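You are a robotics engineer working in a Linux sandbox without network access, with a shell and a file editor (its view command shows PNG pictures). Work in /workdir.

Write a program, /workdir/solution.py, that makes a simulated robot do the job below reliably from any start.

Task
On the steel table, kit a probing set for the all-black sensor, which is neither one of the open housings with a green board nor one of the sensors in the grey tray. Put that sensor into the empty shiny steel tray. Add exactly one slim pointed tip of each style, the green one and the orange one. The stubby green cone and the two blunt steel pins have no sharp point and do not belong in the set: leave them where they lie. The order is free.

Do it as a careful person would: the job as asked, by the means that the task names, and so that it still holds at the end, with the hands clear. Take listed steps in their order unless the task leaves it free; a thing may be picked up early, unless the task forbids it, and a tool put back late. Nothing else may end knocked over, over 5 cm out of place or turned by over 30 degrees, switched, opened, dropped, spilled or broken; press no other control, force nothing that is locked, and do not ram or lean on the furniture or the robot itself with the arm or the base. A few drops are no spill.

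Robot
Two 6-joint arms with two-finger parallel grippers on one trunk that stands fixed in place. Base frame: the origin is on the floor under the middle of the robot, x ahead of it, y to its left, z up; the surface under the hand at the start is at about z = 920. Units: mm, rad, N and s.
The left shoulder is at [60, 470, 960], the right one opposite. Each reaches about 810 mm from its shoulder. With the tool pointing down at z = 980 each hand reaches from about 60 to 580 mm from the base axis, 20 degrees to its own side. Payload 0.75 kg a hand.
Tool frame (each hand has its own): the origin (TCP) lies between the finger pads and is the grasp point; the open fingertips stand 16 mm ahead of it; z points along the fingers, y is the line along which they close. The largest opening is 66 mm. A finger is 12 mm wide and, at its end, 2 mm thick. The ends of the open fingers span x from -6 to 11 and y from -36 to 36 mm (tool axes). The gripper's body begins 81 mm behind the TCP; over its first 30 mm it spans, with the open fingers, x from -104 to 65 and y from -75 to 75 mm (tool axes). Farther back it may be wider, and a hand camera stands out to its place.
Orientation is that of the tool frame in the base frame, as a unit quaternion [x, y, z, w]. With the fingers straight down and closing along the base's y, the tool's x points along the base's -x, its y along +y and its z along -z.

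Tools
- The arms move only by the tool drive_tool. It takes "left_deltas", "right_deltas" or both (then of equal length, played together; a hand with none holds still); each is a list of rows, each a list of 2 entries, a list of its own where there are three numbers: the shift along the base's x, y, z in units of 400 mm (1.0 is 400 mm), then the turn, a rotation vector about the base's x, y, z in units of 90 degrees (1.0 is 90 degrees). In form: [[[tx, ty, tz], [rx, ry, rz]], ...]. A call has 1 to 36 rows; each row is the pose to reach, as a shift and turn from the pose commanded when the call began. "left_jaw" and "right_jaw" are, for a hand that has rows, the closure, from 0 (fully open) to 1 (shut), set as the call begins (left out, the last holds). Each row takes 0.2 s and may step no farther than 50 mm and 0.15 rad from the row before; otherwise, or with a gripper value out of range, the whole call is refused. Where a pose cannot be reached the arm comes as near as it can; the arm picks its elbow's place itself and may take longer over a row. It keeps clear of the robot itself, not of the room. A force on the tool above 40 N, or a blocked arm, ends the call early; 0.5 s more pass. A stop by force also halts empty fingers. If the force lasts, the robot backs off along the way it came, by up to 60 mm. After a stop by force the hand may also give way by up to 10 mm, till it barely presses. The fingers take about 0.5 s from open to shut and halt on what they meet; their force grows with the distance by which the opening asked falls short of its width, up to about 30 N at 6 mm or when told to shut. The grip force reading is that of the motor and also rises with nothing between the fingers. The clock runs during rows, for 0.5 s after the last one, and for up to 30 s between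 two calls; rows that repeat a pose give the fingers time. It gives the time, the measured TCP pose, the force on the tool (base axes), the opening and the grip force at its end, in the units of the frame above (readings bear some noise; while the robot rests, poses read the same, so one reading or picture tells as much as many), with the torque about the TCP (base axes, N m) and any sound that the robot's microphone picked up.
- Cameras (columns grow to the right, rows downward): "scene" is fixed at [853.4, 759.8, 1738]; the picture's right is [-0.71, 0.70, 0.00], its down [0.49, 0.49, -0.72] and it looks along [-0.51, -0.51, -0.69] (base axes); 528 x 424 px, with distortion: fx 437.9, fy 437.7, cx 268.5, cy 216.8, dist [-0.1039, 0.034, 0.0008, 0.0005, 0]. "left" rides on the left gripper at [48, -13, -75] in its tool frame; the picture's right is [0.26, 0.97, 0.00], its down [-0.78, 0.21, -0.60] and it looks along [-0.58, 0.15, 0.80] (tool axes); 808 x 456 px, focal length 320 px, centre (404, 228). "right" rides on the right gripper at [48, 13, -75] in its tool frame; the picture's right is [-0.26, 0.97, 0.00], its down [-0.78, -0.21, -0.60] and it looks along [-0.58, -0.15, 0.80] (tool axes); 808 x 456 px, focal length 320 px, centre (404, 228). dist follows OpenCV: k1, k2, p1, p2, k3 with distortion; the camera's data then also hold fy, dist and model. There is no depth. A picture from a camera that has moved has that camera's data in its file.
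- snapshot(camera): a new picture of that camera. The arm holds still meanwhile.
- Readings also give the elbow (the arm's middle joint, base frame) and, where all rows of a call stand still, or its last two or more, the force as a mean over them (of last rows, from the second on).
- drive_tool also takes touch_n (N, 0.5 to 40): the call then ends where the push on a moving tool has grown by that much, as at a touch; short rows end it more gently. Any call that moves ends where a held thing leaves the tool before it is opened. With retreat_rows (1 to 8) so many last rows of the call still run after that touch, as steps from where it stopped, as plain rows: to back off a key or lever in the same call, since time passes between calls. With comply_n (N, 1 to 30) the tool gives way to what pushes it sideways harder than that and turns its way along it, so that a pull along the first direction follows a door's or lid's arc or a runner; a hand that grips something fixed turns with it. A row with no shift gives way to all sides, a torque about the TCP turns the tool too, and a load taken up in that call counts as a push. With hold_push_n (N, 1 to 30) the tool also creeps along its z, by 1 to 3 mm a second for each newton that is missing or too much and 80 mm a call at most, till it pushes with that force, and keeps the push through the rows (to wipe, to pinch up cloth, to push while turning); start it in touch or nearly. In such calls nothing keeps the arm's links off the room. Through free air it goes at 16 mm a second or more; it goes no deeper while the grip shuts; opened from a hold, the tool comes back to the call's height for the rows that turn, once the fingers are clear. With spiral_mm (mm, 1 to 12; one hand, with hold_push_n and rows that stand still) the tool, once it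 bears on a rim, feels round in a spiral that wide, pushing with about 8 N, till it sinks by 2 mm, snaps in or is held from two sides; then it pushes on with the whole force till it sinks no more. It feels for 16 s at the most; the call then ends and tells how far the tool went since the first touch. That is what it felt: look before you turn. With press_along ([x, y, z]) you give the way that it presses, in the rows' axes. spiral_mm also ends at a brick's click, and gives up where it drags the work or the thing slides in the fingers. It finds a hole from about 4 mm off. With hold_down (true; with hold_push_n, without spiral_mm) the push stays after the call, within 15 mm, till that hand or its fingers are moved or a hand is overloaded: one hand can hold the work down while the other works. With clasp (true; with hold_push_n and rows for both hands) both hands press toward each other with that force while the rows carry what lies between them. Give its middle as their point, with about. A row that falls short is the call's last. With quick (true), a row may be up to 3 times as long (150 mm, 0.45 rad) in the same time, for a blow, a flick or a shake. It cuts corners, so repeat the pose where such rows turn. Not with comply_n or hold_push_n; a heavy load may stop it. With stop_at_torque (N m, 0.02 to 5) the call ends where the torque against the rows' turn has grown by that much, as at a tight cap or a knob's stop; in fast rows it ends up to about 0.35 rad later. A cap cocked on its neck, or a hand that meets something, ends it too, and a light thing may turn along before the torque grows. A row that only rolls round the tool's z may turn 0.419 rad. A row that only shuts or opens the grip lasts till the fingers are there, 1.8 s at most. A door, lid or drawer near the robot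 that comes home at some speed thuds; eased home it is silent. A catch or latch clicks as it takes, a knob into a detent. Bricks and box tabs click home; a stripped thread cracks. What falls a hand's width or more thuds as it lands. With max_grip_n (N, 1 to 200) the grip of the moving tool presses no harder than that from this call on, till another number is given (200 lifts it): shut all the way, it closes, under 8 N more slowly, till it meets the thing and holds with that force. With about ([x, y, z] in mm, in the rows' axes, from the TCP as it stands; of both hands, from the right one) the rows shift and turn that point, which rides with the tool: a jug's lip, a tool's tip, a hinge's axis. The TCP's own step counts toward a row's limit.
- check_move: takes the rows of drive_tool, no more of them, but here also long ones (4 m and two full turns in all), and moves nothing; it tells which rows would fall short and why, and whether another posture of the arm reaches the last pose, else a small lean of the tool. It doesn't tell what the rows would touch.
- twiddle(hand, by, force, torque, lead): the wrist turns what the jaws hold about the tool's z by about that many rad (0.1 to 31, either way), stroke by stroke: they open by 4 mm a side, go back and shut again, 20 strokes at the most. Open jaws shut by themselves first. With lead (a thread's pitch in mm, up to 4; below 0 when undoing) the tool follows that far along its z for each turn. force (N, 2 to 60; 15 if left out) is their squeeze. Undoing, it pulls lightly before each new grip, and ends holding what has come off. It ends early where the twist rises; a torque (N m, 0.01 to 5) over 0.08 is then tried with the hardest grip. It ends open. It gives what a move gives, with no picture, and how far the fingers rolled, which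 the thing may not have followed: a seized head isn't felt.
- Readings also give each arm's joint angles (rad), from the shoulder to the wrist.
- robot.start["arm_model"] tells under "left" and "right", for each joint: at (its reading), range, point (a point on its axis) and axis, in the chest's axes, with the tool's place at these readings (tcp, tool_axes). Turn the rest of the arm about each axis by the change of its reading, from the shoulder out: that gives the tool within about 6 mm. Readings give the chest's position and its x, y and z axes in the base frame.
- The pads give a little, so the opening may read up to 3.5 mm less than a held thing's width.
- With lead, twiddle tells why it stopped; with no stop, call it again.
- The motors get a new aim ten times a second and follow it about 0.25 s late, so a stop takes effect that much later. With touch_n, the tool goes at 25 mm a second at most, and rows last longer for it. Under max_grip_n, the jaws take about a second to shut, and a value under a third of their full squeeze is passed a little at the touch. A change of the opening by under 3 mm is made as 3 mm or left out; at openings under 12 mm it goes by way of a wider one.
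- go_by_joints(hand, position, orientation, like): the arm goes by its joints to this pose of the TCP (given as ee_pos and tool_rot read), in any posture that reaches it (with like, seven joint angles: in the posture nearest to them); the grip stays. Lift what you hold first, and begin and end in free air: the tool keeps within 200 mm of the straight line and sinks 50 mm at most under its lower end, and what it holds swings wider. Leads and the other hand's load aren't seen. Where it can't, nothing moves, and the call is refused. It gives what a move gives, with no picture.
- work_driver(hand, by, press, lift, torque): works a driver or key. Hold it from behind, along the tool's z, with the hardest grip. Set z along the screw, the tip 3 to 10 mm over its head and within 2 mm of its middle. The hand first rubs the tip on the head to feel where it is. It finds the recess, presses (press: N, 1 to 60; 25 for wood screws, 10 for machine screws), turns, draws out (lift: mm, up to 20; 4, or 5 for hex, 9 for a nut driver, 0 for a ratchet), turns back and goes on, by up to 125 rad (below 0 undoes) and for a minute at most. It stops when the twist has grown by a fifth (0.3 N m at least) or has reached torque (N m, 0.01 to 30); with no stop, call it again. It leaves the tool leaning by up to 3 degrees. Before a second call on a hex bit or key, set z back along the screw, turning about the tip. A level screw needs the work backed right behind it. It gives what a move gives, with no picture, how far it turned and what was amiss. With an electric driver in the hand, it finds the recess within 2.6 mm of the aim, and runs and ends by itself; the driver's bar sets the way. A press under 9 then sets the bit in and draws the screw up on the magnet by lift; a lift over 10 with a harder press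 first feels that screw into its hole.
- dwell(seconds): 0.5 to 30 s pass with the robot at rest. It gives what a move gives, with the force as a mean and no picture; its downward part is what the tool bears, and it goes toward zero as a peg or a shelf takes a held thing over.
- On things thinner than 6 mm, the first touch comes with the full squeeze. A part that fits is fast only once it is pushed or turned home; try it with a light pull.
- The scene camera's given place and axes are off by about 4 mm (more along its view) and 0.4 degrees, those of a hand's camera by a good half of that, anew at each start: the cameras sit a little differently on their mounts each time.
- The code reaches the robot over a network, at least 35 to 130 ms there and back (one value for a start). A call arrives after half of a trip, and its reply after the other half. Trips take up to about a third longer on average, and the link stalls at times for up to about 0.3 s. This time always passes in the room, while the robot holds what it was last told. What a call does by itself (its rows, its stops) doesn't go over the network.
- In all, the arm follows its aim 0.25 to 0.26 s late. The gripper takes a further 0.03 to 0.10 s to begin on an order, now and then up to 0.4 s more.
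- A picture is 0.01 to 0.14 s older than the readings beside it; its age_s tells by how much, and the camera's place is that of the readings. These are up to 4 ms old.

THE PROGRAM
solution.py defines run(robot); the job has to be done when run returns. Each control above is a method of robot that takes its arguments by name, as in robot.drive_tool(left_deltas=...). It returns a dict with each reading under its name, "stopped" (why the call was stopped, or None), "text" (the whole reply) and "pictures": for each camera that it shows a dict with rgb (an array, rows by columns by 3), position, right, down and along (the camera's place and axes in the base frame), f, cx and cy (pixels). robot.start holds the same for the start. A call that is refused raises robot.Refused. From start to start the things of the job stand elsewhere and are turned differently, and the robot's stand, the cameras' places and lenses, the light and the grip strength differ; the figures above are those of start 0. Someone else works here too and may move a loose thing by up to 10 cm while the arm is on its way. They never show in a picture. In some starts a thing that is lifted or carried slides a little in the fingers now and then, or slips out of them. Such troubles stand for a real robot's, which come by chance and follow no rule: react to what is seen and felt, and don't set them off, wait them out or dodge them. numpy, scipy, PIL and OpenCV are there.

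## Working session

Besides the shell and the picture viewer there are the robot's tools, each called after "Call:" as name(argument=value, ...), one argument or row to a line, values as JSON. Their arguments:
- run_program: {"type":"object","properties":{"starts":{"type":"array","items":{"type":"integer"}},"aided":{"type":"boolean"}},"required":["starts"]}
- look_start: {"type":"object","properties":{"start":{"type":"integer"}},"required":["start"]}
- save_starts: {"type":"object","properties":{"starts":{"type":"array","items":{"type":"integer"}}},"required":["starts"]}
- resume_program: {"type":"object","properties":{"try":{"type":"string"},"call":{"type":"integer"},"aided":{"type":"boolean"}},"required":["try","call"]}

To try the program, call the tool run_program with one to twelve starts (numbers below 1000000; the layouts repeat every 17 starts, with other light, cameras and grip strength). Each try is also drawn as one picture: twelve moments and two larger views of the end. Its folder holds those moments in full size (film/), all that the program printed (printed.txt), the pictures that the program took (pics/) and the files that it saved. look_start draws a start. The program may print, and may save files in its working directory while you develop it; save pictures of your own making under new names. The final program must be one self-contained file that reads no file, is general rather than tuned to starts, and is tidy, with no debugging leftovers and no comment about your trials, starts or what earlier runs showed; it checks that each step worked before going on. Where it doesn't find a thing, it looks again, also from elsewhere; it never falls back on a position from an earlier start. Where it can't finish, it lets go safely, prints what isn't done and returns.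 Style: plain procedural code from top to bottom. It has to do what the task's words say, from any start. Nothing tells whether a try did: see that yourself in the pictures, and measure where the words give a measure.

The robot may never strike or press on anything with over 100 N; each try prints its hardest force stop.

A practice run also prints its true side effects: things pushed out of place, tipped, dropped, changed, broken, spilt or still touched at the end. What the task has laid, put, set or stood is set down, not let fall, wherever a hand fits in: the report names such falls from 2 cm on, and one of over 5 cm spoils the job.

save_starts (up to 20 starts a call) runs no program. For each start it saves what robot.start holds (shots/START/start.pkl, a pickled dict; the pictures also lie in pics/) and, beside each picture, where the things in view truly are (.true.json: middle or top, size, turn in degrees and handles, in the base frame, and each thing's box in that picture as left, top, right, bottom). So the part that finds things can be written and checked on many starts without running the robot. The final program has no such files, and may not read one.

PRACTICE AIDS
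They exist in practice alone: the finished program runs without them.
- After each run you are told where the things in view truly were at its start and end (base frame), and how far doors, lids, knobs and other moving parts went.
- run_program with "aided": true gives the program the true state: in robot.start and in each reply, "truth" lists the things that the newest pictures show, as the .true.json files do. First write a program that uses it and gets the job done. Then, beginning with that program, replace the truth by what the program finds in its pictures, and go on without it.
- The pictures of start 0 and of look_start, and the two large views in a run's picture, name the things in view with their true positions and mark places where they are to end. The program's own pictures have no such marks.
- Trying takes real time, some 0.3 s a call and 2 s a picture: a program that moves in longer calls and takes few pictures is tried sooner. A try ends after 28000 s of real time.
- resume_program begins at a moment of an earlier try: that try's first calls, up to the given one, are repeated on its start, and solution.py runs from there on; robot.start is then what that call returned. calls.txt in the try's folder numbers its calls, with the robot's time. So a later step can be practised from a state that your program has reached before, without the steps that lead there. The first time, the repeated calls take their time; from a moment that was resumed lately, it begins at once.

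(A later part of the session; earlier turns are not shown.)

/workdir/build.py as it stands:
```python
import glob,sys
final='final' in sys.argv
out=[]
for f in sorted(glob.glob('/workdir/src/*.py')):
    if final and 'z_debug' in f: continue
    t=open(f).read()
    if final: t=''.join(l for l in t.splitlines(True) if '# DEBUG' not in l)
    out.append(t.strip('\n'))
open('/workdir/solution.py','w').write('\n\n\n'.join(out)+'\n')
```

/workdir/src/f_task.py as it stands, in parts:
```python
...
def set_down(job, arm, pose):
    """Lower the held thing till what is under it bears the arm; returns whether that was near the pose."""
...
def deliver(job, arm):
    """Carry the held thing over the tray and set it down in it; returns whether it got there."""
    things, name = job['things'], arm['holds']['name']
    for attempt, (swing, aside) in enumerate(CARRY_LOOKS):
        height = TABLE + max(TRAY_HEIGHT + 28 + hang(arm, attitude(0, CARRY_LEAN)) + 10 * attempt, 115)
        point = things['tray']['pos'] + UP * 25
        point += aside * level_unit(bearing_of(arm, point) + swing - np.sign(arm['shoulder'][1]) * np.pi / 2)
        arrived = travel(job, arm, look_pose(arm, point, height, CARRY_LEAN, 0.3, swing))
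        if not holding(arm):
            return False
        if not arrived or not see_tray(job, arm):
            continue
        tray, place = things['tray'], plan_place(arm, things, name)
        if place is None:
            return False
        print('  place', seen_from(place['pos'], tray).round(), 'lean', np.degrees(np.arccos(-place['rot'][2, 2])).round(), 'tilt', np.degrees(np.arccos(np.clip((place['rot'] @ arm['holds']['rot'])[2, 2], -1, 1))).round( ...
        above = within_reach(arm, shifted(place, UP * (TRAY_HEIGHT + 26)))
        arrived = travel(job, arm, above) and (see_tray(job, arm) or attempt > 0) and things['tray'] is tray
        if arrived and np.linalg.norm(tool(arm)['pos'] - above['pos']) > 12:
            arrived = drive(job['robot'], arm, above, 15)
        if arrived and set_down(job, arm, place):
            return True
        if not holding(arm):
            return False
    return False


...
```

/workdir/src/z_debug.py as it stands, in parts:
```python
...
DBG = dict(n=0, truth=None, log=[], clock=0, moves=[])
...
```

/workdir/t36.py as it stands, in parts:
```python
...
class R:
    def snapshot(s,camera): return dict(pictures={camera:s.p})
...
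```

View /workdir/z.png

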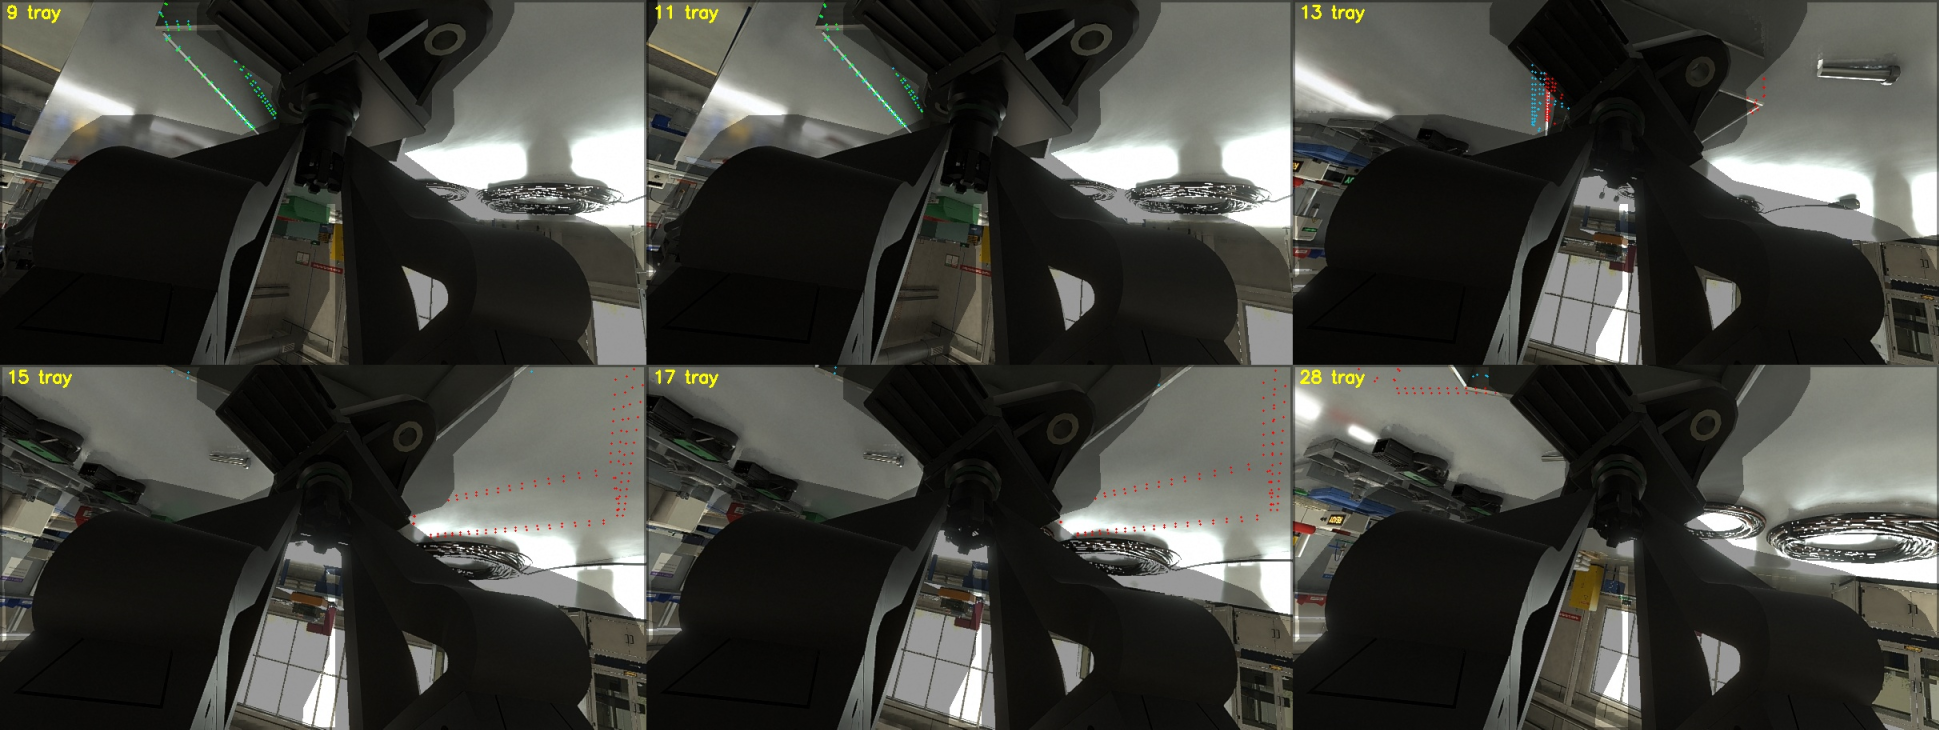

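```bash
cd /workdir && python t37.py | cut -c1-110; cat t34.py | cut -c1-220
```

```text
013 31 [ 5  4 -7] [  0  -1 -11] [ 1  1 -9] [ 3  4 -8] [ 7  2 -5] [ 0.8  0.6 -1.4 -1.5  2.3 -3.6] [-0.   0.2  0
013 32 [-2 -7 -2] [  5  -1 -12] [-3 -4 -9] [ 0 -5 -2] [-2 -6 -7] [-2.9 -0.1 -2.1  3.2  5.6 -0.3] [-0.1  0.3 -0
013 33 [4 0 1] [ 4  0 -7] [-4 -5 -4] [ 1 -2  2] [-2 -6  4] [-2.4  0.2 -1.2  3.   2.5 -1. ] [ 0.   0.1  0.2 -0.
013 34 [-4  3 -1] [ -5  -2 -12] [ 0  4 -8] [-4  1 -3] [ 2  3 -1] [ 0.1 -0.  -1.4 -3.2  4.  -4.6] [-0.1  0.3  0
013 35 [0 7 0] [ 7  7 -1] [1 3 0] [ 3  4 -1] [-3  1  1] [-1.9  0.5  0.1  3.4 -0.4  1.5] [ 0.1  0.1  0.3 -0.1 -
013 36 [-1  8 -7] [-5 -3 -2] [-2 -1 -1] [ 0  1 -3] [ 1  0 -2] [ 0.4 -0.  -0.4 -2.9  0.7  0.4] [-0.1  0.2  0.  
013 37 [-5 -4 -5] [-5 -3 -3] [ 0 -1 -1] [-6 -2 -9] [-5 -4 -7] [ 1.1  0.4  0.2 -3.9  1.  -0.3] [ 0.   0.1  0.1 
013 38 [ 4 -1  4] [ 8  4 -2] [ 1  1 -3] [5 7 4] [ 5  7 -1] [-1.  -1.7  1.7  2.4  1.1 -1.6] [-0.1  0.3  0.1 -0.
013 39 [-1 -9  1] [-1 -1  0] [ 0  1 -1] [-2 -5 -5] [-3 -3 -6] [ 1.3 -0.7  0.2 -0.1 -0.5 -1.8] [-0.1  0.2  0.2 
013 40 [-6  2 -9] [-3 -5 -6] [-2 -3 -5] [-4 -5 -5] [-3 -4 -5] [-0.2 -0.3 -0.4 -0.7  1.3  1.4] [-0.1  0.2  0.  
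013 41 [ 5 -2  2] [ 6 19 -7] [ 8 27 -3] [1 0 0] [-1  1 -6] [ 1.7  0.8 -3.  -1.7  5.6  0.7] [-0.1  0.2  0.1 -0.
013 42 [-1 -3 -2] [-2 -2 -2] [ 2  3 -3] [-2 -4 -4] [ 1  1 -5] [ 2.5 -0.6 -0.  -2.9 -1.5 -1.5] [-0.1  0.3  0.  
016 1018 [ 1 -6 -3] [ 4 -2 -6] [  0  -4 -10] [ 2  1 -1] [-1  0 -6] [-2.1 -1.5  2.1  2.4 -0.3  0.2] [-0.2  0.3 
016 1020 [-2  5 -1] [-5  0 -4] [-2 -1  1] [-3  5 -2] [ 0  0 12] [-0.   2.2 -2.2 -3.1  1.  -4.5] [-0.2  0.2  0.
016 1021 [-4  2  4] [  2   4 -13] [-10   2  -7] [-2  4  3] [-4  2  6] [-1.   1.2 -3.1  3.1  5.   1.2] [ 0.1  0
016 1022 [ -8  31 -17] [-2 14 -8] [ 4 14 -5] [  3  14 -14] [  4  14 -13] [ 1.4 -0.4  1.4 -4.4 -2.3  3. ] [-0.2
016 1023 [-3  4 -6] [ -4 -26  -7] [ -1 -23  -4] [  1 -17  -7] [  3 -16  -8] [-0.1 -0.1 -0.1 -2.8  1.8 -2.1] [-
017 43 [-3 -2  1] [-3 -2 -1] [ 0 -1  1] [ 6  0 -6] [10  0 -5] [ 0.4  0.3 -0.7 -2.9  1.1  0.4] [-0.1  0.2 -0.  
017 44 [ 1 -6 -1] [-6  0 -1] [-3 -1 -1] [-14  -5   0] [-14 -15   8] [-1.3  0.9 -1.  -0.1 -1.6 -0.8] [ 0.1  0.2
017 45 [-8 -6  6] [2 6 0] [-3  4 -3] [ 0  6 -2] [-3  5 -3] [-1.3  0.5 -0.5  2.6 -0.5 -2. ] [-0.2  0.3 -0.1  0.
017 46 [-2 -7  5] [0 0 1] [ 1  4 -2] [ 6  0 -2] [ 6  6 -7] [ 1.  -0.9  1.  -0.1 -1.2  1.6] [ 0.   0.4 -0.3 -0.
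017 47 [-3  1 -1] [-1 -1  0] [ 3  0 -1] [-7 -3  0] [-6 -6  1] [ 0.4 -0.2  0.9 -1.7 -1.   0.7] [-0.1  0.3  0.1 
017 48 [-2 -9 -5] [3 5 4] [8 5 7] [-8 -5 -7] [-7 -5 -9] [ 1.7  0.4  0.8 -4.8 -1.7 -1.5] [-0.   0.2 -0.1  0.2 -
017 49 [-3 -2  4] [ 2  2 -1] [-2  0 -1] [6 0 3] [6 1 0] [-1.6 -0.4  0.   2.2  1.3  0.5] [-0.1  0.3 -0.   0.1 -
017 50 [ -3 -14  -2] [ 4  0 -7] [-5 -2 -4] [-17  -6   0] [-25 -10  -6] [-3.2  0.6 -2.3  3.7  3.8 -0.4] [ 0.   
017 51 [ 2  2 -5] [ -6   0 -10] [-1  5 -5] [  2   4 -13] [ 16   7 -11] [ 0.1  0.3 -1.2 -3.8  3.1 -4.4] [-0.1  
017 52 [ 2  7 -3] [ 11  17 -14] [11 20 -7] [22  1 -9] [ 26   4 -12] [-0.3  2.  -3.2  0.6  5.1  4.1] [-0.1  0.3
017 53 [ 1  7 -6] [-4  0 -1] [2 5 1] [-7 -4 -5] [-6 -5 -1] [ 2.7  1.1 -1.6 -4.1 -0.2  1.9] [-0.2  0.2  0.   0.
017 54 [-19   6  -1] [-7 -1 -3] [0 1 0] [-21  -3  -6] [-20  -2  -8] [ 1.2 -0.1  0.7 -3.8  1.   0. ] [ 0.   0.1
018 1019 [ 0  0 -1] [ 5  2 -1] [ 3  1 -1] [ 0 -1  2] [-3 -2  0] [-0.8 -0.3  0.5  1.7  0.1  0.8] [-0.1  0.1  0.
018 1022 [-19 -10  -6] [ -6  -6 -11] [-6 -4 -9] [-19 -10  -6] [-22 -17  -2] [ 0.2  1.2 -3.7 -1.5  4.1 -0. ] [-
018 1023 [-2 -2 -5] [-2  0 -1] [ 1  3 -1] [-3 -1 -8] [ -4  -2 -10] [ 0.6 -0.5  1.  -4.1  0.6 -1. ] [ 0.1  0.2 
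018 1024 [3 4 3] [ 3 -5 -1] [ -5 -13  -1] [ 0  1 -2] [-1  0  2] [-2.2  0.3 -0.2  2.5  0.2 -2.7] [-0.1  0.2  0.
021 2018 [ 5 -8 -7] [ 0  1 -2] [ 0  2 -2] [ 2 -6 -6] [ -1  -7 -10] [-0.2 -0.2  0.1 -0.  -0.7  1.1] [ 0.   0.4 
last, empty, empty+J, first, first+J
[ 9.7  8.6  9.   9.8 11.7] [-2.1 -4.4 -3.  -3.6 -3.6] [4.7 4.6 3.6 4.2 5.6]
import re,sys,numpy as np,glob,pickle
import solution as S
exec(open('t30.py').read().split('for r in T:')[0])
T['017']={43:(476,-23,490,-67,86),44:(376,2,373,-16,-68),45:(453,47,426,39,163),46:(493,19,445,30,-28),47:(417,116,383,105,-170),48:(354,-113,393,-123,6),49:(495,64,457,52,0),50:(345,34,360,14,98),51:(387,1,352,2,165),52
for r in ('013','017'):
  es=[]
  for s,(x,y,tx,ty,a) in T[r].items():
    L=open(f'runs/{r}_start{s}/log.txt').read();L=L[L.rindex('gripped sensor'):];L=L[L.index('let go'):]
    n=int(re.search(r'look (\d+)',L)[1]);d=pickle.load(open(f'runs/{r}_start{s}/look{n:02d}.pkl','rb'))
    tray=d['things']['tray'];k=d['known']
    rot=S.turn(S.UP*np.radians(a))
    if rot[:,0]@tray['rot'][:,0]<0: rot=S.turn(S.UP*np.pi)@rot
    q=S.seen_from(np.array([x,y,920.]),dict(pos=np.array([tx,ty,920.]),rot=rot))
    e=(tray['rot']@(q-S.seen_from(k['pos'],tray)))[:2]
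    k2=dict(k,pos=S.placed(q,tray))
    room=(S.TRAY_HALF-np.abs(S.seen_from(np.vstack(S.parts_of(k2)),tray)[:,:2])).min()
    es.append(e);print(r,s,'err',e.round(),'room',round(room),'looks',len(re.findall('look',open(f'runs/{r}_start{s}/log.txt').read().split('gripped sensor')[-1].split('let go')[0])))
  es=np.array(es);print('mean',es.mean(0).round(1),'rms',np.sqrt((es**2).sum(1).mean()).round(1))
```

```bash
cd /workdir && for r in 013_start41 017_start52; do echo $r; awk '/=== kit sensor 1/{f=1} f' runs/$r/log.txt | grep -v '   move' | cut -c1-150; done
```

```text
013_start41
=== kit sensor 1
  look 21 t=112 left tray: [403.5 -79.  915.7] yaw 0 tilt 4.1 score 0.57 share 0.67 moved [10.2 -0.7 -4.3]
      twist [ 4.1  0.6 -0.4] shift [ -7.8 -10.9  10.8]
  look 22 t=115 left sensor: [469.8 139.3 921.5] yaw -89 tilt 2.8 score 0.71 share 1.00 moved [ 4.5 -0.   1.5]
      twist [ 1.2  0.8 -0.4] shift [ -7.8 -10.9   8.1]
  grasp [468. 132. 987.] lean 33.0 cost 0.0 [ 0  0 59] 2
  look 23 t=120 left sensor: [465.1 126.  922.6] yaw -90 tilt 1.2 score 0.71 share 0.85 moved [-4.  -4.8  2.6]
      twist [ 0.3  1.6 -0.4] shift [ -7.8 -10.9   5.2]
  look 24 t=123 left sensor: [462.1 123.4 923.3] yaw -89 tilt 0.5 score 0.65 share 0.51 moved [-1.4 -0.7  3.3]
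      twist [-0.2  1.7 -0.4] shift [ -7.8 -10.9   1.9]
  off at grasp [-0.6 -2.9 -1.3] True
  gripped sensor 17.7 [ 4.4 -2.2  6.9]
  look 25 t=129 left tray: [ 386.6 -101.5  916.6] yaw -0 tilt 0.6 score 0.61 share 0.30 moved [ -6.7 -23.3  -3.4]
      twist [-0.7  1.5 -0.5] shift [-1.7 13.9  3.5]
  place [27. 18. 74.] lean 38.0 cost 2.2
     force [-15.1, 23.1, -9.9] at [ 425.  -73. 1066.] gap 17.7
  look 26 t=133 left tray: NONE 0.21/0.30/0.00 0.19/0.31/0.00 0.15/0.29/0.00
  look 27 t=137 left tray: [396.2 -82.4 923. ] yaw -1 tilt 0.6 score 0.71 share 0.18 moved [ 2.9 -4.1  3. ]
      twist [-0.1  1.3 -0.1] shift [-5.6 15.3  0.9]
  place [27. 18. 74.] lean 38.0 cost 2.3
     force [-15.6, 22.3, -9.4] at [ 426.  -75. 1070.] gap 17.7
  look 28 t=140 left tray: NONE 0.18/0.38/0.00 0.17/0.31/0.00 0.14/0.34/0.00
  set down at [ 0.9 -0.6 -2.2] 7 17.7
  let go 17.7 [421. -61. 992.]
     force [-13.6, 22.1, -8.2] at [ 424.  -76. 1036.] gap 30.8
  look 29 t=153 left sensor: [429.8 -61.5 920.4] yaw -104 tilt 0.7 score 0.66 share 0.97 moved [ 5.3  4.5 -3.6]
      twist [-0.7  1.7 -0.1] shift [-5.6 15.3  4.3]
=== check
     force [-16.2, -17.0, -13.2] at [ 399. -118. 1086.] gap 65.8
  look 30 t=161 right sensor: [423.8 -76.  919.3] yaw -105 tilt 0.9 score 0.68 share 1.00 moved [ -4.8 -12.9  -4.7]
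      twist [-0.1 -3.3  1.8] shift [-15.9  19.1   5.5]
  look 31 t=164 right orange tip: [ 357.8 -129.4  934.8] yaw 90 tilt 0.3 score 1.00 share 1.00 moved [1.2 1.9 2.8]
      twist [-0.3 -3.2  1.8] shift [-15.9  19.1   2.7]
     force [-15.9, -19.1, -11.5] at [ 351.  -86. 1042.] gap 65.8
  look 32 t=166 right green tip: [347.2 -62.4 932.1] yaw -131 tilt 0.0 score 1.02 share 1.00 moved [-2.1 -5.7  0.1]
      twist [-0.3 -3.2  1.8] shift [-15.9  19.1   2.6]
     force [-15.7, -21.6, -14.4] at [ 351.  -86. 1065.] gap 65.8
END [1, 1, 1] looks 32 clock 171.6 force 33 cpu 10 [[-46.0, 16.0], [-36.0, -52.0], [32.0, 5.0]]
The sensor and both tips lie in the tray.
017_start52
=== kit sensor 1
  look 18 t=92 left tray: [336.6 -15.8 925.5] yaw 167 tilt 4.5 score 0.75 share 0.66 moved [ 2.6 -6.6  5.5]
      twist [2.9 3.5 4.8] shift [ 0.3 -7.2  2.9]
     force [-20.1, 10.0, -11.3] at [ 536.  201. 1085.] gap 66.0
  look 19 t=95 left sensor: [628.2 159.7 916.7] yaw -174 tilt 4.6 score 0.72 share 1.00 moved [ 2.6  5.3 -3.3]
      twist [-1.6  4.5  4.6] shift [ 0.3 -7.2  4.3]
  grasp [624. 147. 987.] lean 33.0 cost 0.0 [ 0  0 59] 2
  look 20 t=100 left sensor: [625.1 139.9 922.3] yaw -174 tilt 1.1 score 0.69 share 0.93 moved [-0.7 -6.4  2.3]
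      twist [-2.3  5.2  4.6] shift [ 0.3 -7.2  2.2]
     force [-21.4, 13.0, -4.2] at [621. 147. 985.] gap 42.9
  look 21 t=103 left sensor: [621.2 136.2 924.2] yaw -173 tilt 0.8 score 0.69 share 0.51 moved [-2.5 -2.2  4.2]
      twist [-2.4  6.   4.6] shift [ 0.3 -7.2 -2. ]
  off at grasp [-2.  -4.  -3.9] True
  gripped sensor 17.2 [ 1.1 -3.6  4.1]
  look 22 t=111 left tray: [340.  -36.5 921.7] yaw 172 tilt 4.3 score 0.62 share 0.45 moved [  6.  -27.2   1.7]
      twist [1.5 4.1 4.6] shift [-9.9 10.5 -2. ]
  place [-36.   9.  67.] lean 32.0 tilt 0.0 cost 0.0
  look 23 t=115 left tray: NONE 0.27/0.24/0.00 0.25/0.22/0.00 0.25/0.08/0.00
  look 24 t=119 left tray: [315.4  -5.  927.4] yaw 171 tilt 0.6 score 0.68 share 0.45 moved [-18.7   4.3   7.4]
      twist [1.6 4.6 5.3] shift [10.3  3.9 -7.9]
  place [-36.   9.  67.] lean 32.0 tilt 0.0 cost 0.0
  look 25 t=123 left tray: NONE 0.26/0.21/0.00 0.25/0.09/0.00 0.23/0.24/0.00
  set down at [ 0.3 -1.1  2.9] 3 17.2
  let go 17.2 [369. -24. 990.]
     force [-10.8, 19.0, -11.3] at [ 318.   24. 1098.] gap 66.0
  look 26 t=134 left sensor: [377.1 -14.5 916.1] yaw 156 tilt 1.3 score 0.69 share 1.00 moved [ 7.4 11.3 -7.9]
      twist [0.4 4.7 5.2] shift [10.3  3.9 -0.9]
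=== check
     force [-11.9, -20.2, -11.8] at [ 328.  -66. 1087.] gap 65.6
  look 27 t=143 right sensor: [367.8 -11.5 929.2] yaw 153 tilt 3.7 score 0.68 share 1.00 moved [-9.2  6.9  5.2]
      twist [ 1.3 -1.4 -2.6] shift [7.4 2.9 0.3]
  look 28 t=146 right orange tip: [275.3 -56.2 929.5] yaw 76 tilt 0.3 score 0.96 share 1.00 moved [ 2.8 -6.4 -2.5]
      twist [ 1.4 -1.6 -2.6] shift [7.4 2.9 2.8]
     force [-9.7, 22.3, -9.2] at [ 268.   12. 1045.] gap 66.0
  look 29 t=156 left green tip: [294.9   3.7 932.6] yaw 76 tilt 0.1 score 0.99 share 1.00 moved [7.4 0.7 0.6]
      twist [0.4 4.8 5.2] shift [10.3  3.9 -1.5]
     force [-8.9, 21.2, -10.3] at [ 268.   12. 1070.] gap 66.0
END [1, 1, 1] looks 29 clock 162.3 force 30 cpu 11 [[41.0, -7.0], [51.0, 54.0], [-39.0, 6.0]]
The sensor and both tips lie in the tray.
```

```bash
cd /workdir && python - <<'E'
import re
p='src/f_task.py';t=open(p).read()
t=t.replace("""        if arrived and set_down(job, arm, place):
            return True
""","""        if arrived: debug_shot(job, arm, 'above')  # DEBUG
        if arrived and set_down(job, arm, place):
            debug_shot(job, arm, 'down')  # DEBUG
            return True
""")
open(p,'w').write(t)
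p='src/z_debug.py';t=open(p).read()
t+='''

def debug_shot(job, arm, tag):
    import pickle
    if arm['holds']['name'] != 'sensor':
        return
    DBG['shots'] = DBG.get('shots', 0) + 1
    pics = {c: job['robot'].snapshot(camera=c)['pictures'][c] for c in ('scene', arm['hand'])}
    pickle.dump(dict(pics=pics, arms=job['arms'], hand=arm['hand'], things=job['things']), open(f"shot{DBG['shots']}_{tag}.pkl", 'wb'))
'''
open(p,'w').write(t)
E
python build.py
```

```text
(no output)
```

Call:
run_program(
  starts=[55,56,57,58,59,60,61,62,63,64,65,66],
)

```text
start 55: the program ran to its end; ended at 164 s after 87 calls; force stops 0; side effects: none; picture: runs/023_start55/film.png
truly, at the start (base frame, mm): pressure sensor middle [688.0, 233.0, 957.0], turned 151.0 degrees; steel tray middle [383.0, 69.0, 945.0], turned -12.0 degrees; dosing nozzle middle [560.0, -167.0, 927.0], turned 0.0 degrees; dosing nozzle middle [460.0, -167.0, 927.0], turned 0.0 degrees; tumbling cone middle [684.0, 50.0, 932.0], turned -82.0 degrees; eight millimetre gauge pin middle [681.0, -163.0, 925.0], turned 0.0 degrees; nine millimetre gauge pin middle [421.0, 227.0, 926.0], turned 0.0 degrees
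truly, at the end (base frame, mm): pressure sensor middle [415.0, 66.0, 961.0], turned 126.0 degrees; steel tray middle [382.0, 70.0, 945.0], turned -12.0 degrees; dosing nozzle middle [338.0, 125.0, 931.0], turned -8.0 degrees; dosing nozzle middle [325.0, 52.0, 931.0], turned -16.0 degrees; tumbling cone middle [684.0, 50.0, 932.0], turned -82.0 degrees; eight millimetre gauge pin middle [681.0, -163.0, 925.0], turned 0.0 degrees; nine millimetre gauge pin middle [421.0, 227.0, 926.0], turned 0.0 degrees; staked housing middle [640.0, -435.0, 937.0], turned -95.0 degrees; returned sensor middle [640.0, -610.0, 961.0], turned 1.0 degrees
END [1, 1, 1] looks 30 clock 163.4 force 36 cpu 21 [[54.0, 36.0], [55.0, -39.0], [-35.0, -10.0]]

start 56: the program ran to its end; ended at 152 s after 81 calls; force stops 0; side effects: none; picture: runs/023_start56/film.png
truly, at the start (base frame, mm): pressure sensor middle [673.0, 278.0, 957.0], turned 78.0 degrees; steel tray middle [412.0, 115.0, 945.0], turned -68.0 degrees; dosing nozzle middle [560.0, -67.0, 927.0], turned 0.0 degrees; dosing nozzle middle [460.0, -67.0, 927.0], turned 0.0 degrees; tumbling cone middle [723.0, 110.0, 932.0], turned -19.0 degrees; eight millimetre gauge pin middle [681.0, -63.0, 925.0], turned 0.0 degrees; nine millimetre gauge pin middle [421.0, 327.0, 926.0], turned 0.0 degrees
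truly, at the end (base frame, mm): pressure sensor middle [430.0, 161.0, 961.0], turned 47.0 degrees; steel tray middle [413.0, 116.0, 945.0], turned -68.0 degrees; dosing nozzle middle [409.0, 93.0, 931.0], turned -69.0 degrees; dosing nozzle middle [428.0, 67.0, 931.0], turned -60.0 degrees; tumbling cone middle [723.0, 110.0, 932.0], turned -19.0 degrees; eight millimetre gauge pin middle [681.0, -63.0, 925.0], turned 0.0 degrees; nine millimetre gauge pin middle [421.0, 327.0, 926.0], turned 0.0 degrees; returned sensor middle [640.0, -510.0, 961.0], turned 1.0 degrees; staked housing middle [640.0, -335.0, 937.0], turned -95.0 degrees
END [1, 1, 1] looks 27 clock 151.7 force 32 cpu 23 [[-53.0, 16.0], [-17.0, 26.0], [38.0, -33.0]]

start 57: the program ran to its end; ended at 166 s after 89 calls; force stops 0; side effects: none; picture: runs/023_start57/film.png
truly, at the start (base frame, mm): pressure sensor middle [667.0, 204.0, 957.0], turned -50.0 degrees; steel tray middle [427.0, -64.0, 945.0], turned -169.0 degrees; dosing nozzle middle [510.0, -217.0, 927.0], turned 0.0 degrees; dosing nozzle middle [410.0, -217.0, 927.0], turned 0.0 degrees; tumbling cone middle [660.0, -20.0, 932.0], turned 47.0 degrees; eight millimetre gauge pin middle [631.0, -213.0, 925.0], turned 0.0 degrees; nine millimetre gauge pin middle [371.0, 177.0, 926.0], turned 0.0 degrees
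truly, at the end (base frame, mm): pressure sensor middle [455.0, -60.0, 961.0], turned -83.0 degrees; steel tray middle [420.0, -61.0, 945.0], turned -169.0 degrees; dosing nozzle middle [385.0, -93.0, 931.0], turned -15.0 degrees; dosing nozzle middle [374.0, -42.0, 931.0], turned -14.0 degrees; tumbling cone middle [660.0, -20.0, 932.0], turned 47.0 degrees; eight millimetre gauge pin middle [631.0, -213.0, 925.0], turned 0.0 degrees; nine millimetre gauge pin middle [371.0, 177.0, 926.0], turned 0.0 degrees; staked housing middle [590.0, -485.0, 937.0], turned -95.0 degrees; returned sensor middle [590.0, -660.0, 961.0], turned 1.0 degrees
END [1, 1, 1] looks 30 clock 166.4 force 34 cpu 21 [[-51.0, 18.0], [-50.0, -34.0], [32.0, -4.0]]

start 58: the program ran to its end; ended at 263 s after 139 calls; force stops 0; side effects: none; picture: runs/023_start58/film.png
truly, at the start (base frame, mm): pressure sensor middle [472.0, 136.0, 957.0], turned -89.0 degrees; steel tray middle [398.0, -86.0, 945.0], turned 0.0 degrees; dosing nozzle middle [510.0, -217.0, 927.0], turned 0.0 degrees; dosing nozzle middle [410.0, -217.0, 927.0], turned 0.0 degrees; tumbling cone middle [704.0, 5.0, 932.0], turned 102.0 degrees; eight millimetre gauge pin middle [631.0, -213.0, 925.0], turned 0.0 degrees; nine millimetre gauge pin middle [371.0, 177.0, 926.0], turned 0.0 degrees
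truly, at the end (base frame, mm): pressure sensor middle [426.0, -75.0, 961.0], turned -113.0 degrees; steel tray middle [398.0, -86.0, 945.0], turned 1.0 degrees; dosing nozzle middle [361.0, -104.0, 931.0], turned -30.0 degrees; dosing nozzle middle [359.0, -25.0, 931.0], turned -27.0 degrees; tumbling cone middle [704.0, 5.0, 932.0], turned 102.0 degrees; eight millimetre gauge pin middle [631.0, -213.0, 925.0], turned 0.0 degrees; nine millimetre gauge pin middle [371.0, 177.0, 926.0], turned 0.0 degrees; staked housing middle [590.0, -485.0, 937.0], turned -95.0 degrees; returned sensor middle [590.0, -660.0, 961.0], turned 1.0 degrees; staked housing middle [730.0, -515.0, 937.0], turned -94.0 degrees; returned sensor middle [710.0, -660.0, 961.0], turned 2.0 degrees
STOP left stopped in row 8 (left hand): the held thing left the tool; the commanded pose is now the measured one 110.0
SLIPPED sensor [ 465.  129. 1068.]
STOP left stopped in row 7 (left hand): the held thing left the tool; the commanded pose is now the measured one 141.9
SLIPPED sensor [ 448.  129. 1065.]
STOP left stopped in row 9 (left hand): the held thing left the tool; the commanded pose is now the measured one 175.7
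SLIPPED sensor [ 319.   31. 1071.]
END [1, 1, 4] looks 44 clock 262.8 force 35 cpu 39 [[-43.0, 48.0], [-45.0, -31.0], [25.0, 10.0]]

start 59: the program ran to its end; ended at 156 s after 85 calls; force stops 0; side effects: none; picture: runs/023_start59/film.png
truly, at the start (base frame, mm): pressure sensor middle [591.0, 317.0, 957.0], turned 63.0 degrees; steel tray middle [401.0, 40.0, 945.0], turned -109.0 degrees; dosing nozzle middle [560.0, -167.0, 927.0], turned 0.0 degrees; dosing nozzle middle [460.0, -167.0, 927.0], turned 0.0 degrees; tumbling cone middle [754.0, 73.0, 932.0], turned 140.0 degrees; eight millimetre gauge pin middle [681.0, -163.0, 925.0], turned 0.0 degrees; nine millimetre gauge pin middle [421.0, 227.0, 926.0], turned 0.0 degrees
truly, at the end (base frame, mm): pressure sensor middle [441.0, 69.0, 961.0], turned 18.0 degrees; steel tray middle [400.0, 41.0, 945.0], turned -109.0 degrees; dosing nozzle middle [396.0, 2.0, 931.0], turned -24.0 degrees; dosing nozzle middle [348.0, 8.0, 931.0], turned -14.0 degrees; tumbling cone middle [754.0, 73.0, 932.0], turned 140.0 degrees; eight millimetre gauge pin middle [681.0, -163.0, 925.0], turned 0.0 degrees; nine millimetre gauge pin middle [421.0, 227.0, 926.0], turned 0.0 degrees; staked housing middle [640.0, -435.0, 937.0], turned -95.0 degrees; returned sensor middle [640.0, -610.0, 961.0], turned 1.0 degrees
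END [1, 1, 1] looks 29 clock 156.5 force 30 cpu 19 [[-63.0, 37.0], [-54.0, -7.0], [43.0, -19.0]]

start 60: the program ran to its end; ended at 156 s after 83 calls; force stops 0; side effects: none; picture: runs/023_start60/film.png
truly, at the start (base frame, mm): pressure sensor middle [600.0, 216.0, 957.0], turned -144.0 degrees; steel tray middle [490.0, -64.0, 945.0], turned 86.0 degrees; dosing nozzle middle [510.0, -217.0, 927.0], turned 0.0 degrees; dosing nozzle middle [410.0, -217.0, 927.0], turned 0.0 degrees; tumbling cone middle [632.0, -132.0, 932.0], turned -54.0 degrees; eight millimetre gauge pin middle [631.0, -213.0, 925.0], turned 0.0 degrees; nine millimetre gauge pin middle [371.0, 177.0, 926.0], turned 0.0 degrees
truly, at the end (base frame, mm): pressure sensor middle [481.0, -28.0, 961.0], turned -158.0 degrees; steel tray middle [490.0, -64.0, 945.0], turned 86.0 degrees; dosing nozzle middle [504.0, -122.0, 931.0], turned -14.0 degrees; dosing nozzle middle [455.0, -114.0, 931.0], turned -90.0 degrees; tumbling cone middle [632.0, -132.0, 932.0], turned -54.0 degrees; eight millimetre gauge pin middle [631.0, -213.0, 925.0], turned 0.0 degrees; nine millimetre gauge pin middle [371.0, 177.0, 926.0], turned 0.0 degrees; staked housing middle [590.0, -485.0, 937.0], turned -95.0 degrees; returned sensor middle [590.0, -660.0, 961.0], turned 1.0 degrees; staked housing middle [730.0, -515.0, 937.0], turned -94.0 degrees; returned sensor middle [710.0, -660.0, 961.0], turned 2.0 degrees
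END [1, 1, 1] looks 28 clock 156.4 force 31 cpu 22 [[-54.0, 41.0], [-72.0, -15.0], [32.0, 12.0]]

start 61: the program ran to its end; ended at 156 s after 83 calls; force stops 0; side effects: none; picture: runs/023_start61/film.png
truly, at the start (base frame, mm): pressure sensor middle [647.0, 174.0, 957.0], turned 70.0 degrees; steel tray middle [375.0, -17.0, 945.0], turned -68.0 degrees; dosing nozzle middle [510.0, -217.0, 927.0], turned 0.0 degrees; dosing nozzle middle [410.0, -217.0, 927.0], turned 0.0 degrees; tumbling cone middle [625.0, -24.0, 932.0], turned -160.0 degrees; eight millimetre gauge pin middle [631.0, -213.0, 925.0], turned 0.0 degrees; nine millimetre gauge pin middle [371.0, 177.0, 926.0], turned 0.0 degrees
truly, at the end (base frame, mm): pressure sensor middle [352.0, 8.0, 961.0], turned 44.0 degrees; steel tray middle [371.0, -14.0, 945.0], turned -68.0 degrees; dosing nozzle middle [364.0, -84.0, 931.0], turned 17.0 degrees; dosing nozzle middle [408.0, -48.0, 931.0], turned -60.0 degrees; tumbling cone middle [625.0, -24.0, 932.0], turned -160.0 degrees; eight millimetre gauge pin middle [631.0, -213.0, 925.0], turned 0.0 degrees; nine millimetre gauge pin middle [371.0, 177.0, 926.0], turned 0.0 degrees; staked housing middle [590.0, -485.0, 937.0], turned -95.0 degrees; returned sensor middle [590.0, -660.0, 961.0], turned 1.0 degrees
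END [1, 1, 1] looks 28 clock 156.2 force 34 cpu 21 [[-43.0, -1.0], [-72.0, 42.0], [34.0, 15.0]]

start 62: the program ran to its end; ended at 157 s after 86 calls; force stops 0; side effects: none; picture: runs/023_start62/film.png
truly, at the start (base frame, mm): pressure sensor middle [634.0, 251.0, 957.0], turned -77.0 degrees; steel tray middle [430.0, 37.0, 945.0], turned 163.0 degrees; dosing nozzle middle [510.0, -117.0, 927.0], turned 0.0 degrees; dosing nozzle middle [410.0, -117.0, 927.0], turned 0.0 degrees; tumbling cone middle [602.0, 74.0, 932.0], turned -168.0 degrees; eight millimetre gauge pin middle [631.0, -113.0, 925.0], turned 0.0 degrees; nine millimetre gauge pin middle [371.0, 277.0, 926.0], turned 0.0 degrees
truly, at the end (base frame, mm): pressure sensor middle [465.0, 50.0, 961.0], turned -140.0 degrees; steel tray middle [428.0, 41.0, 945.0], turned 163.0 degrees; dosing nozzle middle [409.0, 24.0, 931.0], turned -26.0 degrees; dosing nozzle middle [367.0, 29.0, 931.0], turned -14.0 degrees; tumbling cone middle [602.0, 74.0, 932.0], turned -168.0 degrees; eight millimetre gauge pin middle [631.0, -113.0, 925.0], turned 0.0 degrees; nine millimetre gauge pin middle [371.0, 277.0, 926.0], turned 0.0 degrees; returned sensor middle [590.0, -560.0, 961.0], turned 1.0 degrees; staked housing middle [590.0, -385.0, 937.0], turned -95.0 degrees; returned sensor middle [710.0, -560.0, 961.0], turned 2.0 degrees; incoming tray middle [710.0, -560.0, 930.0], turned 0.0 degrees
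END [1, 1, 1] looks 29 clock 157.3 force 32 cpu 21 [[54.0, 39.0], [17.0, 32.0], [-32.0, -20.0]]

start 63: the program ran to its end; ended at 160 s after 86 calls; force stops 0; side effects: none; picture: runs/023_start63/film.png
truly, at the start (base frame, mm): pressure sensor middle [544.0, 265.0, 957.0], turned -49.0 degrees; steel tray middle [447.0, 28.0, 945.0], turned -28.0 degrees; dosing nozzle middle [560.0, -167.0, 927.0], turned 0.0 degrees; dosing nozzle middle [460.0, -167.0, 927.0], turned 0.0 degrees; tumbling cone middle [674.0, -50.0, 932.0], turned -5.0 degrees; eight millimetre gauge pin middle [681.0, -163.0, 925.0], turned 0.0 degrees; nine millimetre gauge pin middle [421.0, 227.0, 926.0], turned 0.0 degrees
truly, at the end (base frame, mm): pressure sensor middle [477.0, 30.0, 961.0], turned -40.0 degrees; steel tray middle [442.0, 31.0, 945.0], turned -28.0 degrees; dosing nozzle middle [422.0, 28.0, 931.0], turned -31.0 degrees; dosing nozzle middle [391.0, 46.0, 931.0], turned -35.0 degrees; tumbling cone middle [674.0, -50.0, 932.0], turned -5.0 degrees; eight millimetre gauge pin middle [681.0, -163.0, 925.0], turned 0.0 degrees; nine millimetre gauge pin middle [421.0, 227.0, 926.0], turned 0.0 degrees; staked housing middle [640.0, -435.0, 937.0], turned -95.0 degrees; returned sensor middle [640.0, -610.0, 961.0], turned 1.0 degrees
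END [1, 1, 1] looks 29 clock 159.8 force 31 cpu 21 [[65.0, 22.0], [28.0, 23.0], [-21.0, -20.0]]

start 64: the program ran to its end; ended at 196 s after 108 calls; force stops 0; side effects: none; picture: runs/023_start64/film.png
truly, at the start (base frame, mm): pressure sensor middle [606.0, 195.0, 957.0], turned 177.0 degrees; steel tray middle [384.0, 104.0, 945.0], turned -170.0 degrees; dosing nozzle middle [560.0, -67.0, 927.0], turned 0.0 degrees; dosing nozzle middle [460.0, -67.0, 927.0], turned 0.0 degrees; tumbling cone middle [754.0, -71.0, 932.0], turned 148.0 degrees; eight millimetre gauge pin middle [681.0, -63.0, 925.0], turned 0.0 degrees; nine millimetre gauge pin middle [421.0, 327.0, 926.0], turned 0.0 degrees
truly, at the end (base frame, mm): pressure sensor middle [421.0, 105.0, 961.0], turned -152.0 degrees; steel tray middle [383.0, 106.0, 945.0], turned -171.0 degrees; dosing nozzle middle [327.0, 53.0, 931.0], turned 5.0 degrees; dosing nozzle middle [351.0, 93.0, 931.0], turned -15.0 degrees; tumbling cone middle [754.0, -71.0, 932.0], turned 148.0 degrees; eight millimetre gauge pin middle [681.0, -63.0, 925.0], turned 0.0 degrees; nine millimetre gauge pin middle [421.0, 327.0, 926.0], turned 0.0 degrees; returned sensor middle [640.0, -510.0, 961.0], turned 1.0 degrees; staked housing middle [640.0, -335.0, 937.0], turned -95.0 degrees
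END [1, 1, 1] looks 36 clock 196.0 force 32 cpu 24 [[-46.0, -22.0], [-73.0, -57.0], [32.0, -9.0]]

start 65: the program ran to its end; ended at 155 s after 82 calls; force stops 0; side effects: none; picture: runs/023_start65/film.png
truly, at the start (base frame, mm): pressure sensor middle [596.0, 168.0, 957.0], turned -66.0 degrees; steel tray middle [390.0, -122.0, 945.0], turned 6.0 degrees; dosing nozzle middle [560.0, -267.0, 927.0], turned 0.0 degrees; dosing nozzle middle [460.0, -267.0, 927.0], turned 0.0 degrees; tumbling cone middle [685.0, -122.0, 932.0], turned -59.0 degrees; eight millimetre gauge pin middle [681.0, -263.0, 925.0], turned 0.0 degrees; nine millimetre gauge pin middle [421.0, 127.0, 926.0], turned 0.0 degrees
truly, at the end (base frame, mm): pressure sensor middle [365.0, -109.0, 961.0], turned -111.0 degrees; steel tray middle [391.0, -121.0, 945.0], turned 6.0 degrees; dosing nozzle middle [466.0, -142.0, 931.0], turned -29.0 degrees; dosing nozzle middle [452.0, -100.0, 931.0], turned -44.0 degrees; tumbling cone middle [685.0, -122.0, 932.0], turned -59.0 degrees; eight millimetre gauge pin middle [681.0, -263.0, 925.0], turned 0.0 degrees; nine millimetre gauge pin middle [421.0, 127.0, 926.0], turned 0.0 degrees; staked housing middle [640.0, -535.0, 937.0], turned -95.0 degrees; returned sensor middle [640.0, -710.0, 961.0], turned 1.0 degrees
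END [1, 1, 1] looks 27 clock 155.3 force 33 cpu 20 [[52.0, 4.0], [64.0, -41.0], [-22.0, 13.0]]

start 66: the program ran to its end; ended at 164 s after 87 calls; force stops 0; side effects: none; picture: runs/023_start66/film.png
truly, at the start (base frame, mm): pressure sensor middle [619.0, 207.0, 957.0], turned 179.0 degrees; steel tray middle [460.0, 50.0, 945.0], turned 0.0 degrees; dosing nozzle middle [510.0, -117.0, 927.0], turned 0.0 degrees; dosing nozzle middle [410.0, -117.0, 927.0], turned 0.0 degrees; tumbling cone middle [664.0, 99.0, 932.0], turned 119.0 degrees; eight millimetre gauge pin middle [631.0, -113.0, 925.0], turned 0.0 degrees; nine millimetre gauge pin middle [371.0, 277.0, 926.0], turned 0.0 degrees
truly, at the end (base frame, mm): pressure sensor middle [506.0, 42.0, 961.0], turned 155.0 degrees; steel tray middle [458.0, 52.0, 945.0], turned 0.0 degrees; dosing nozzle middle [390.0, 13.0, 931.0], turned 0.0 degrees; dosing nozzle middle [413.0, 27.0, 931.0], turned 22.0 degrees; tumbling cone middle [664.0, 99.0, 932.0], turned 119.0 degrees; eight millimetre gauge pin middle [631.0, -113.0, 925.0], turned 0.0 degrees; nine millimetre gauge pin middle [371.0, 277.0, 926.0], turned 0.0 degrees; staked housing middle [590.0, -385.0, 937.0], turned -95.0 degrees; returned sensor middle [590.0, -560.0, 961.0], turned 1.0 degrees; returned sensor middle [710.0, -560.0, 961.0], turned 2.0 degrees; incoming tray middle [710.0, -560.0, 930.0], turned 0.0 degrees; staked housing middle [730.0, -415.0, 937.0], turned -94.0 degrees
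END [1, 1, 1] looks 29 clock 163.7 force 34 cpu 21 [[-40.0, -38.0], [-72.0, -54.0], [51.0, -8.0]]
```

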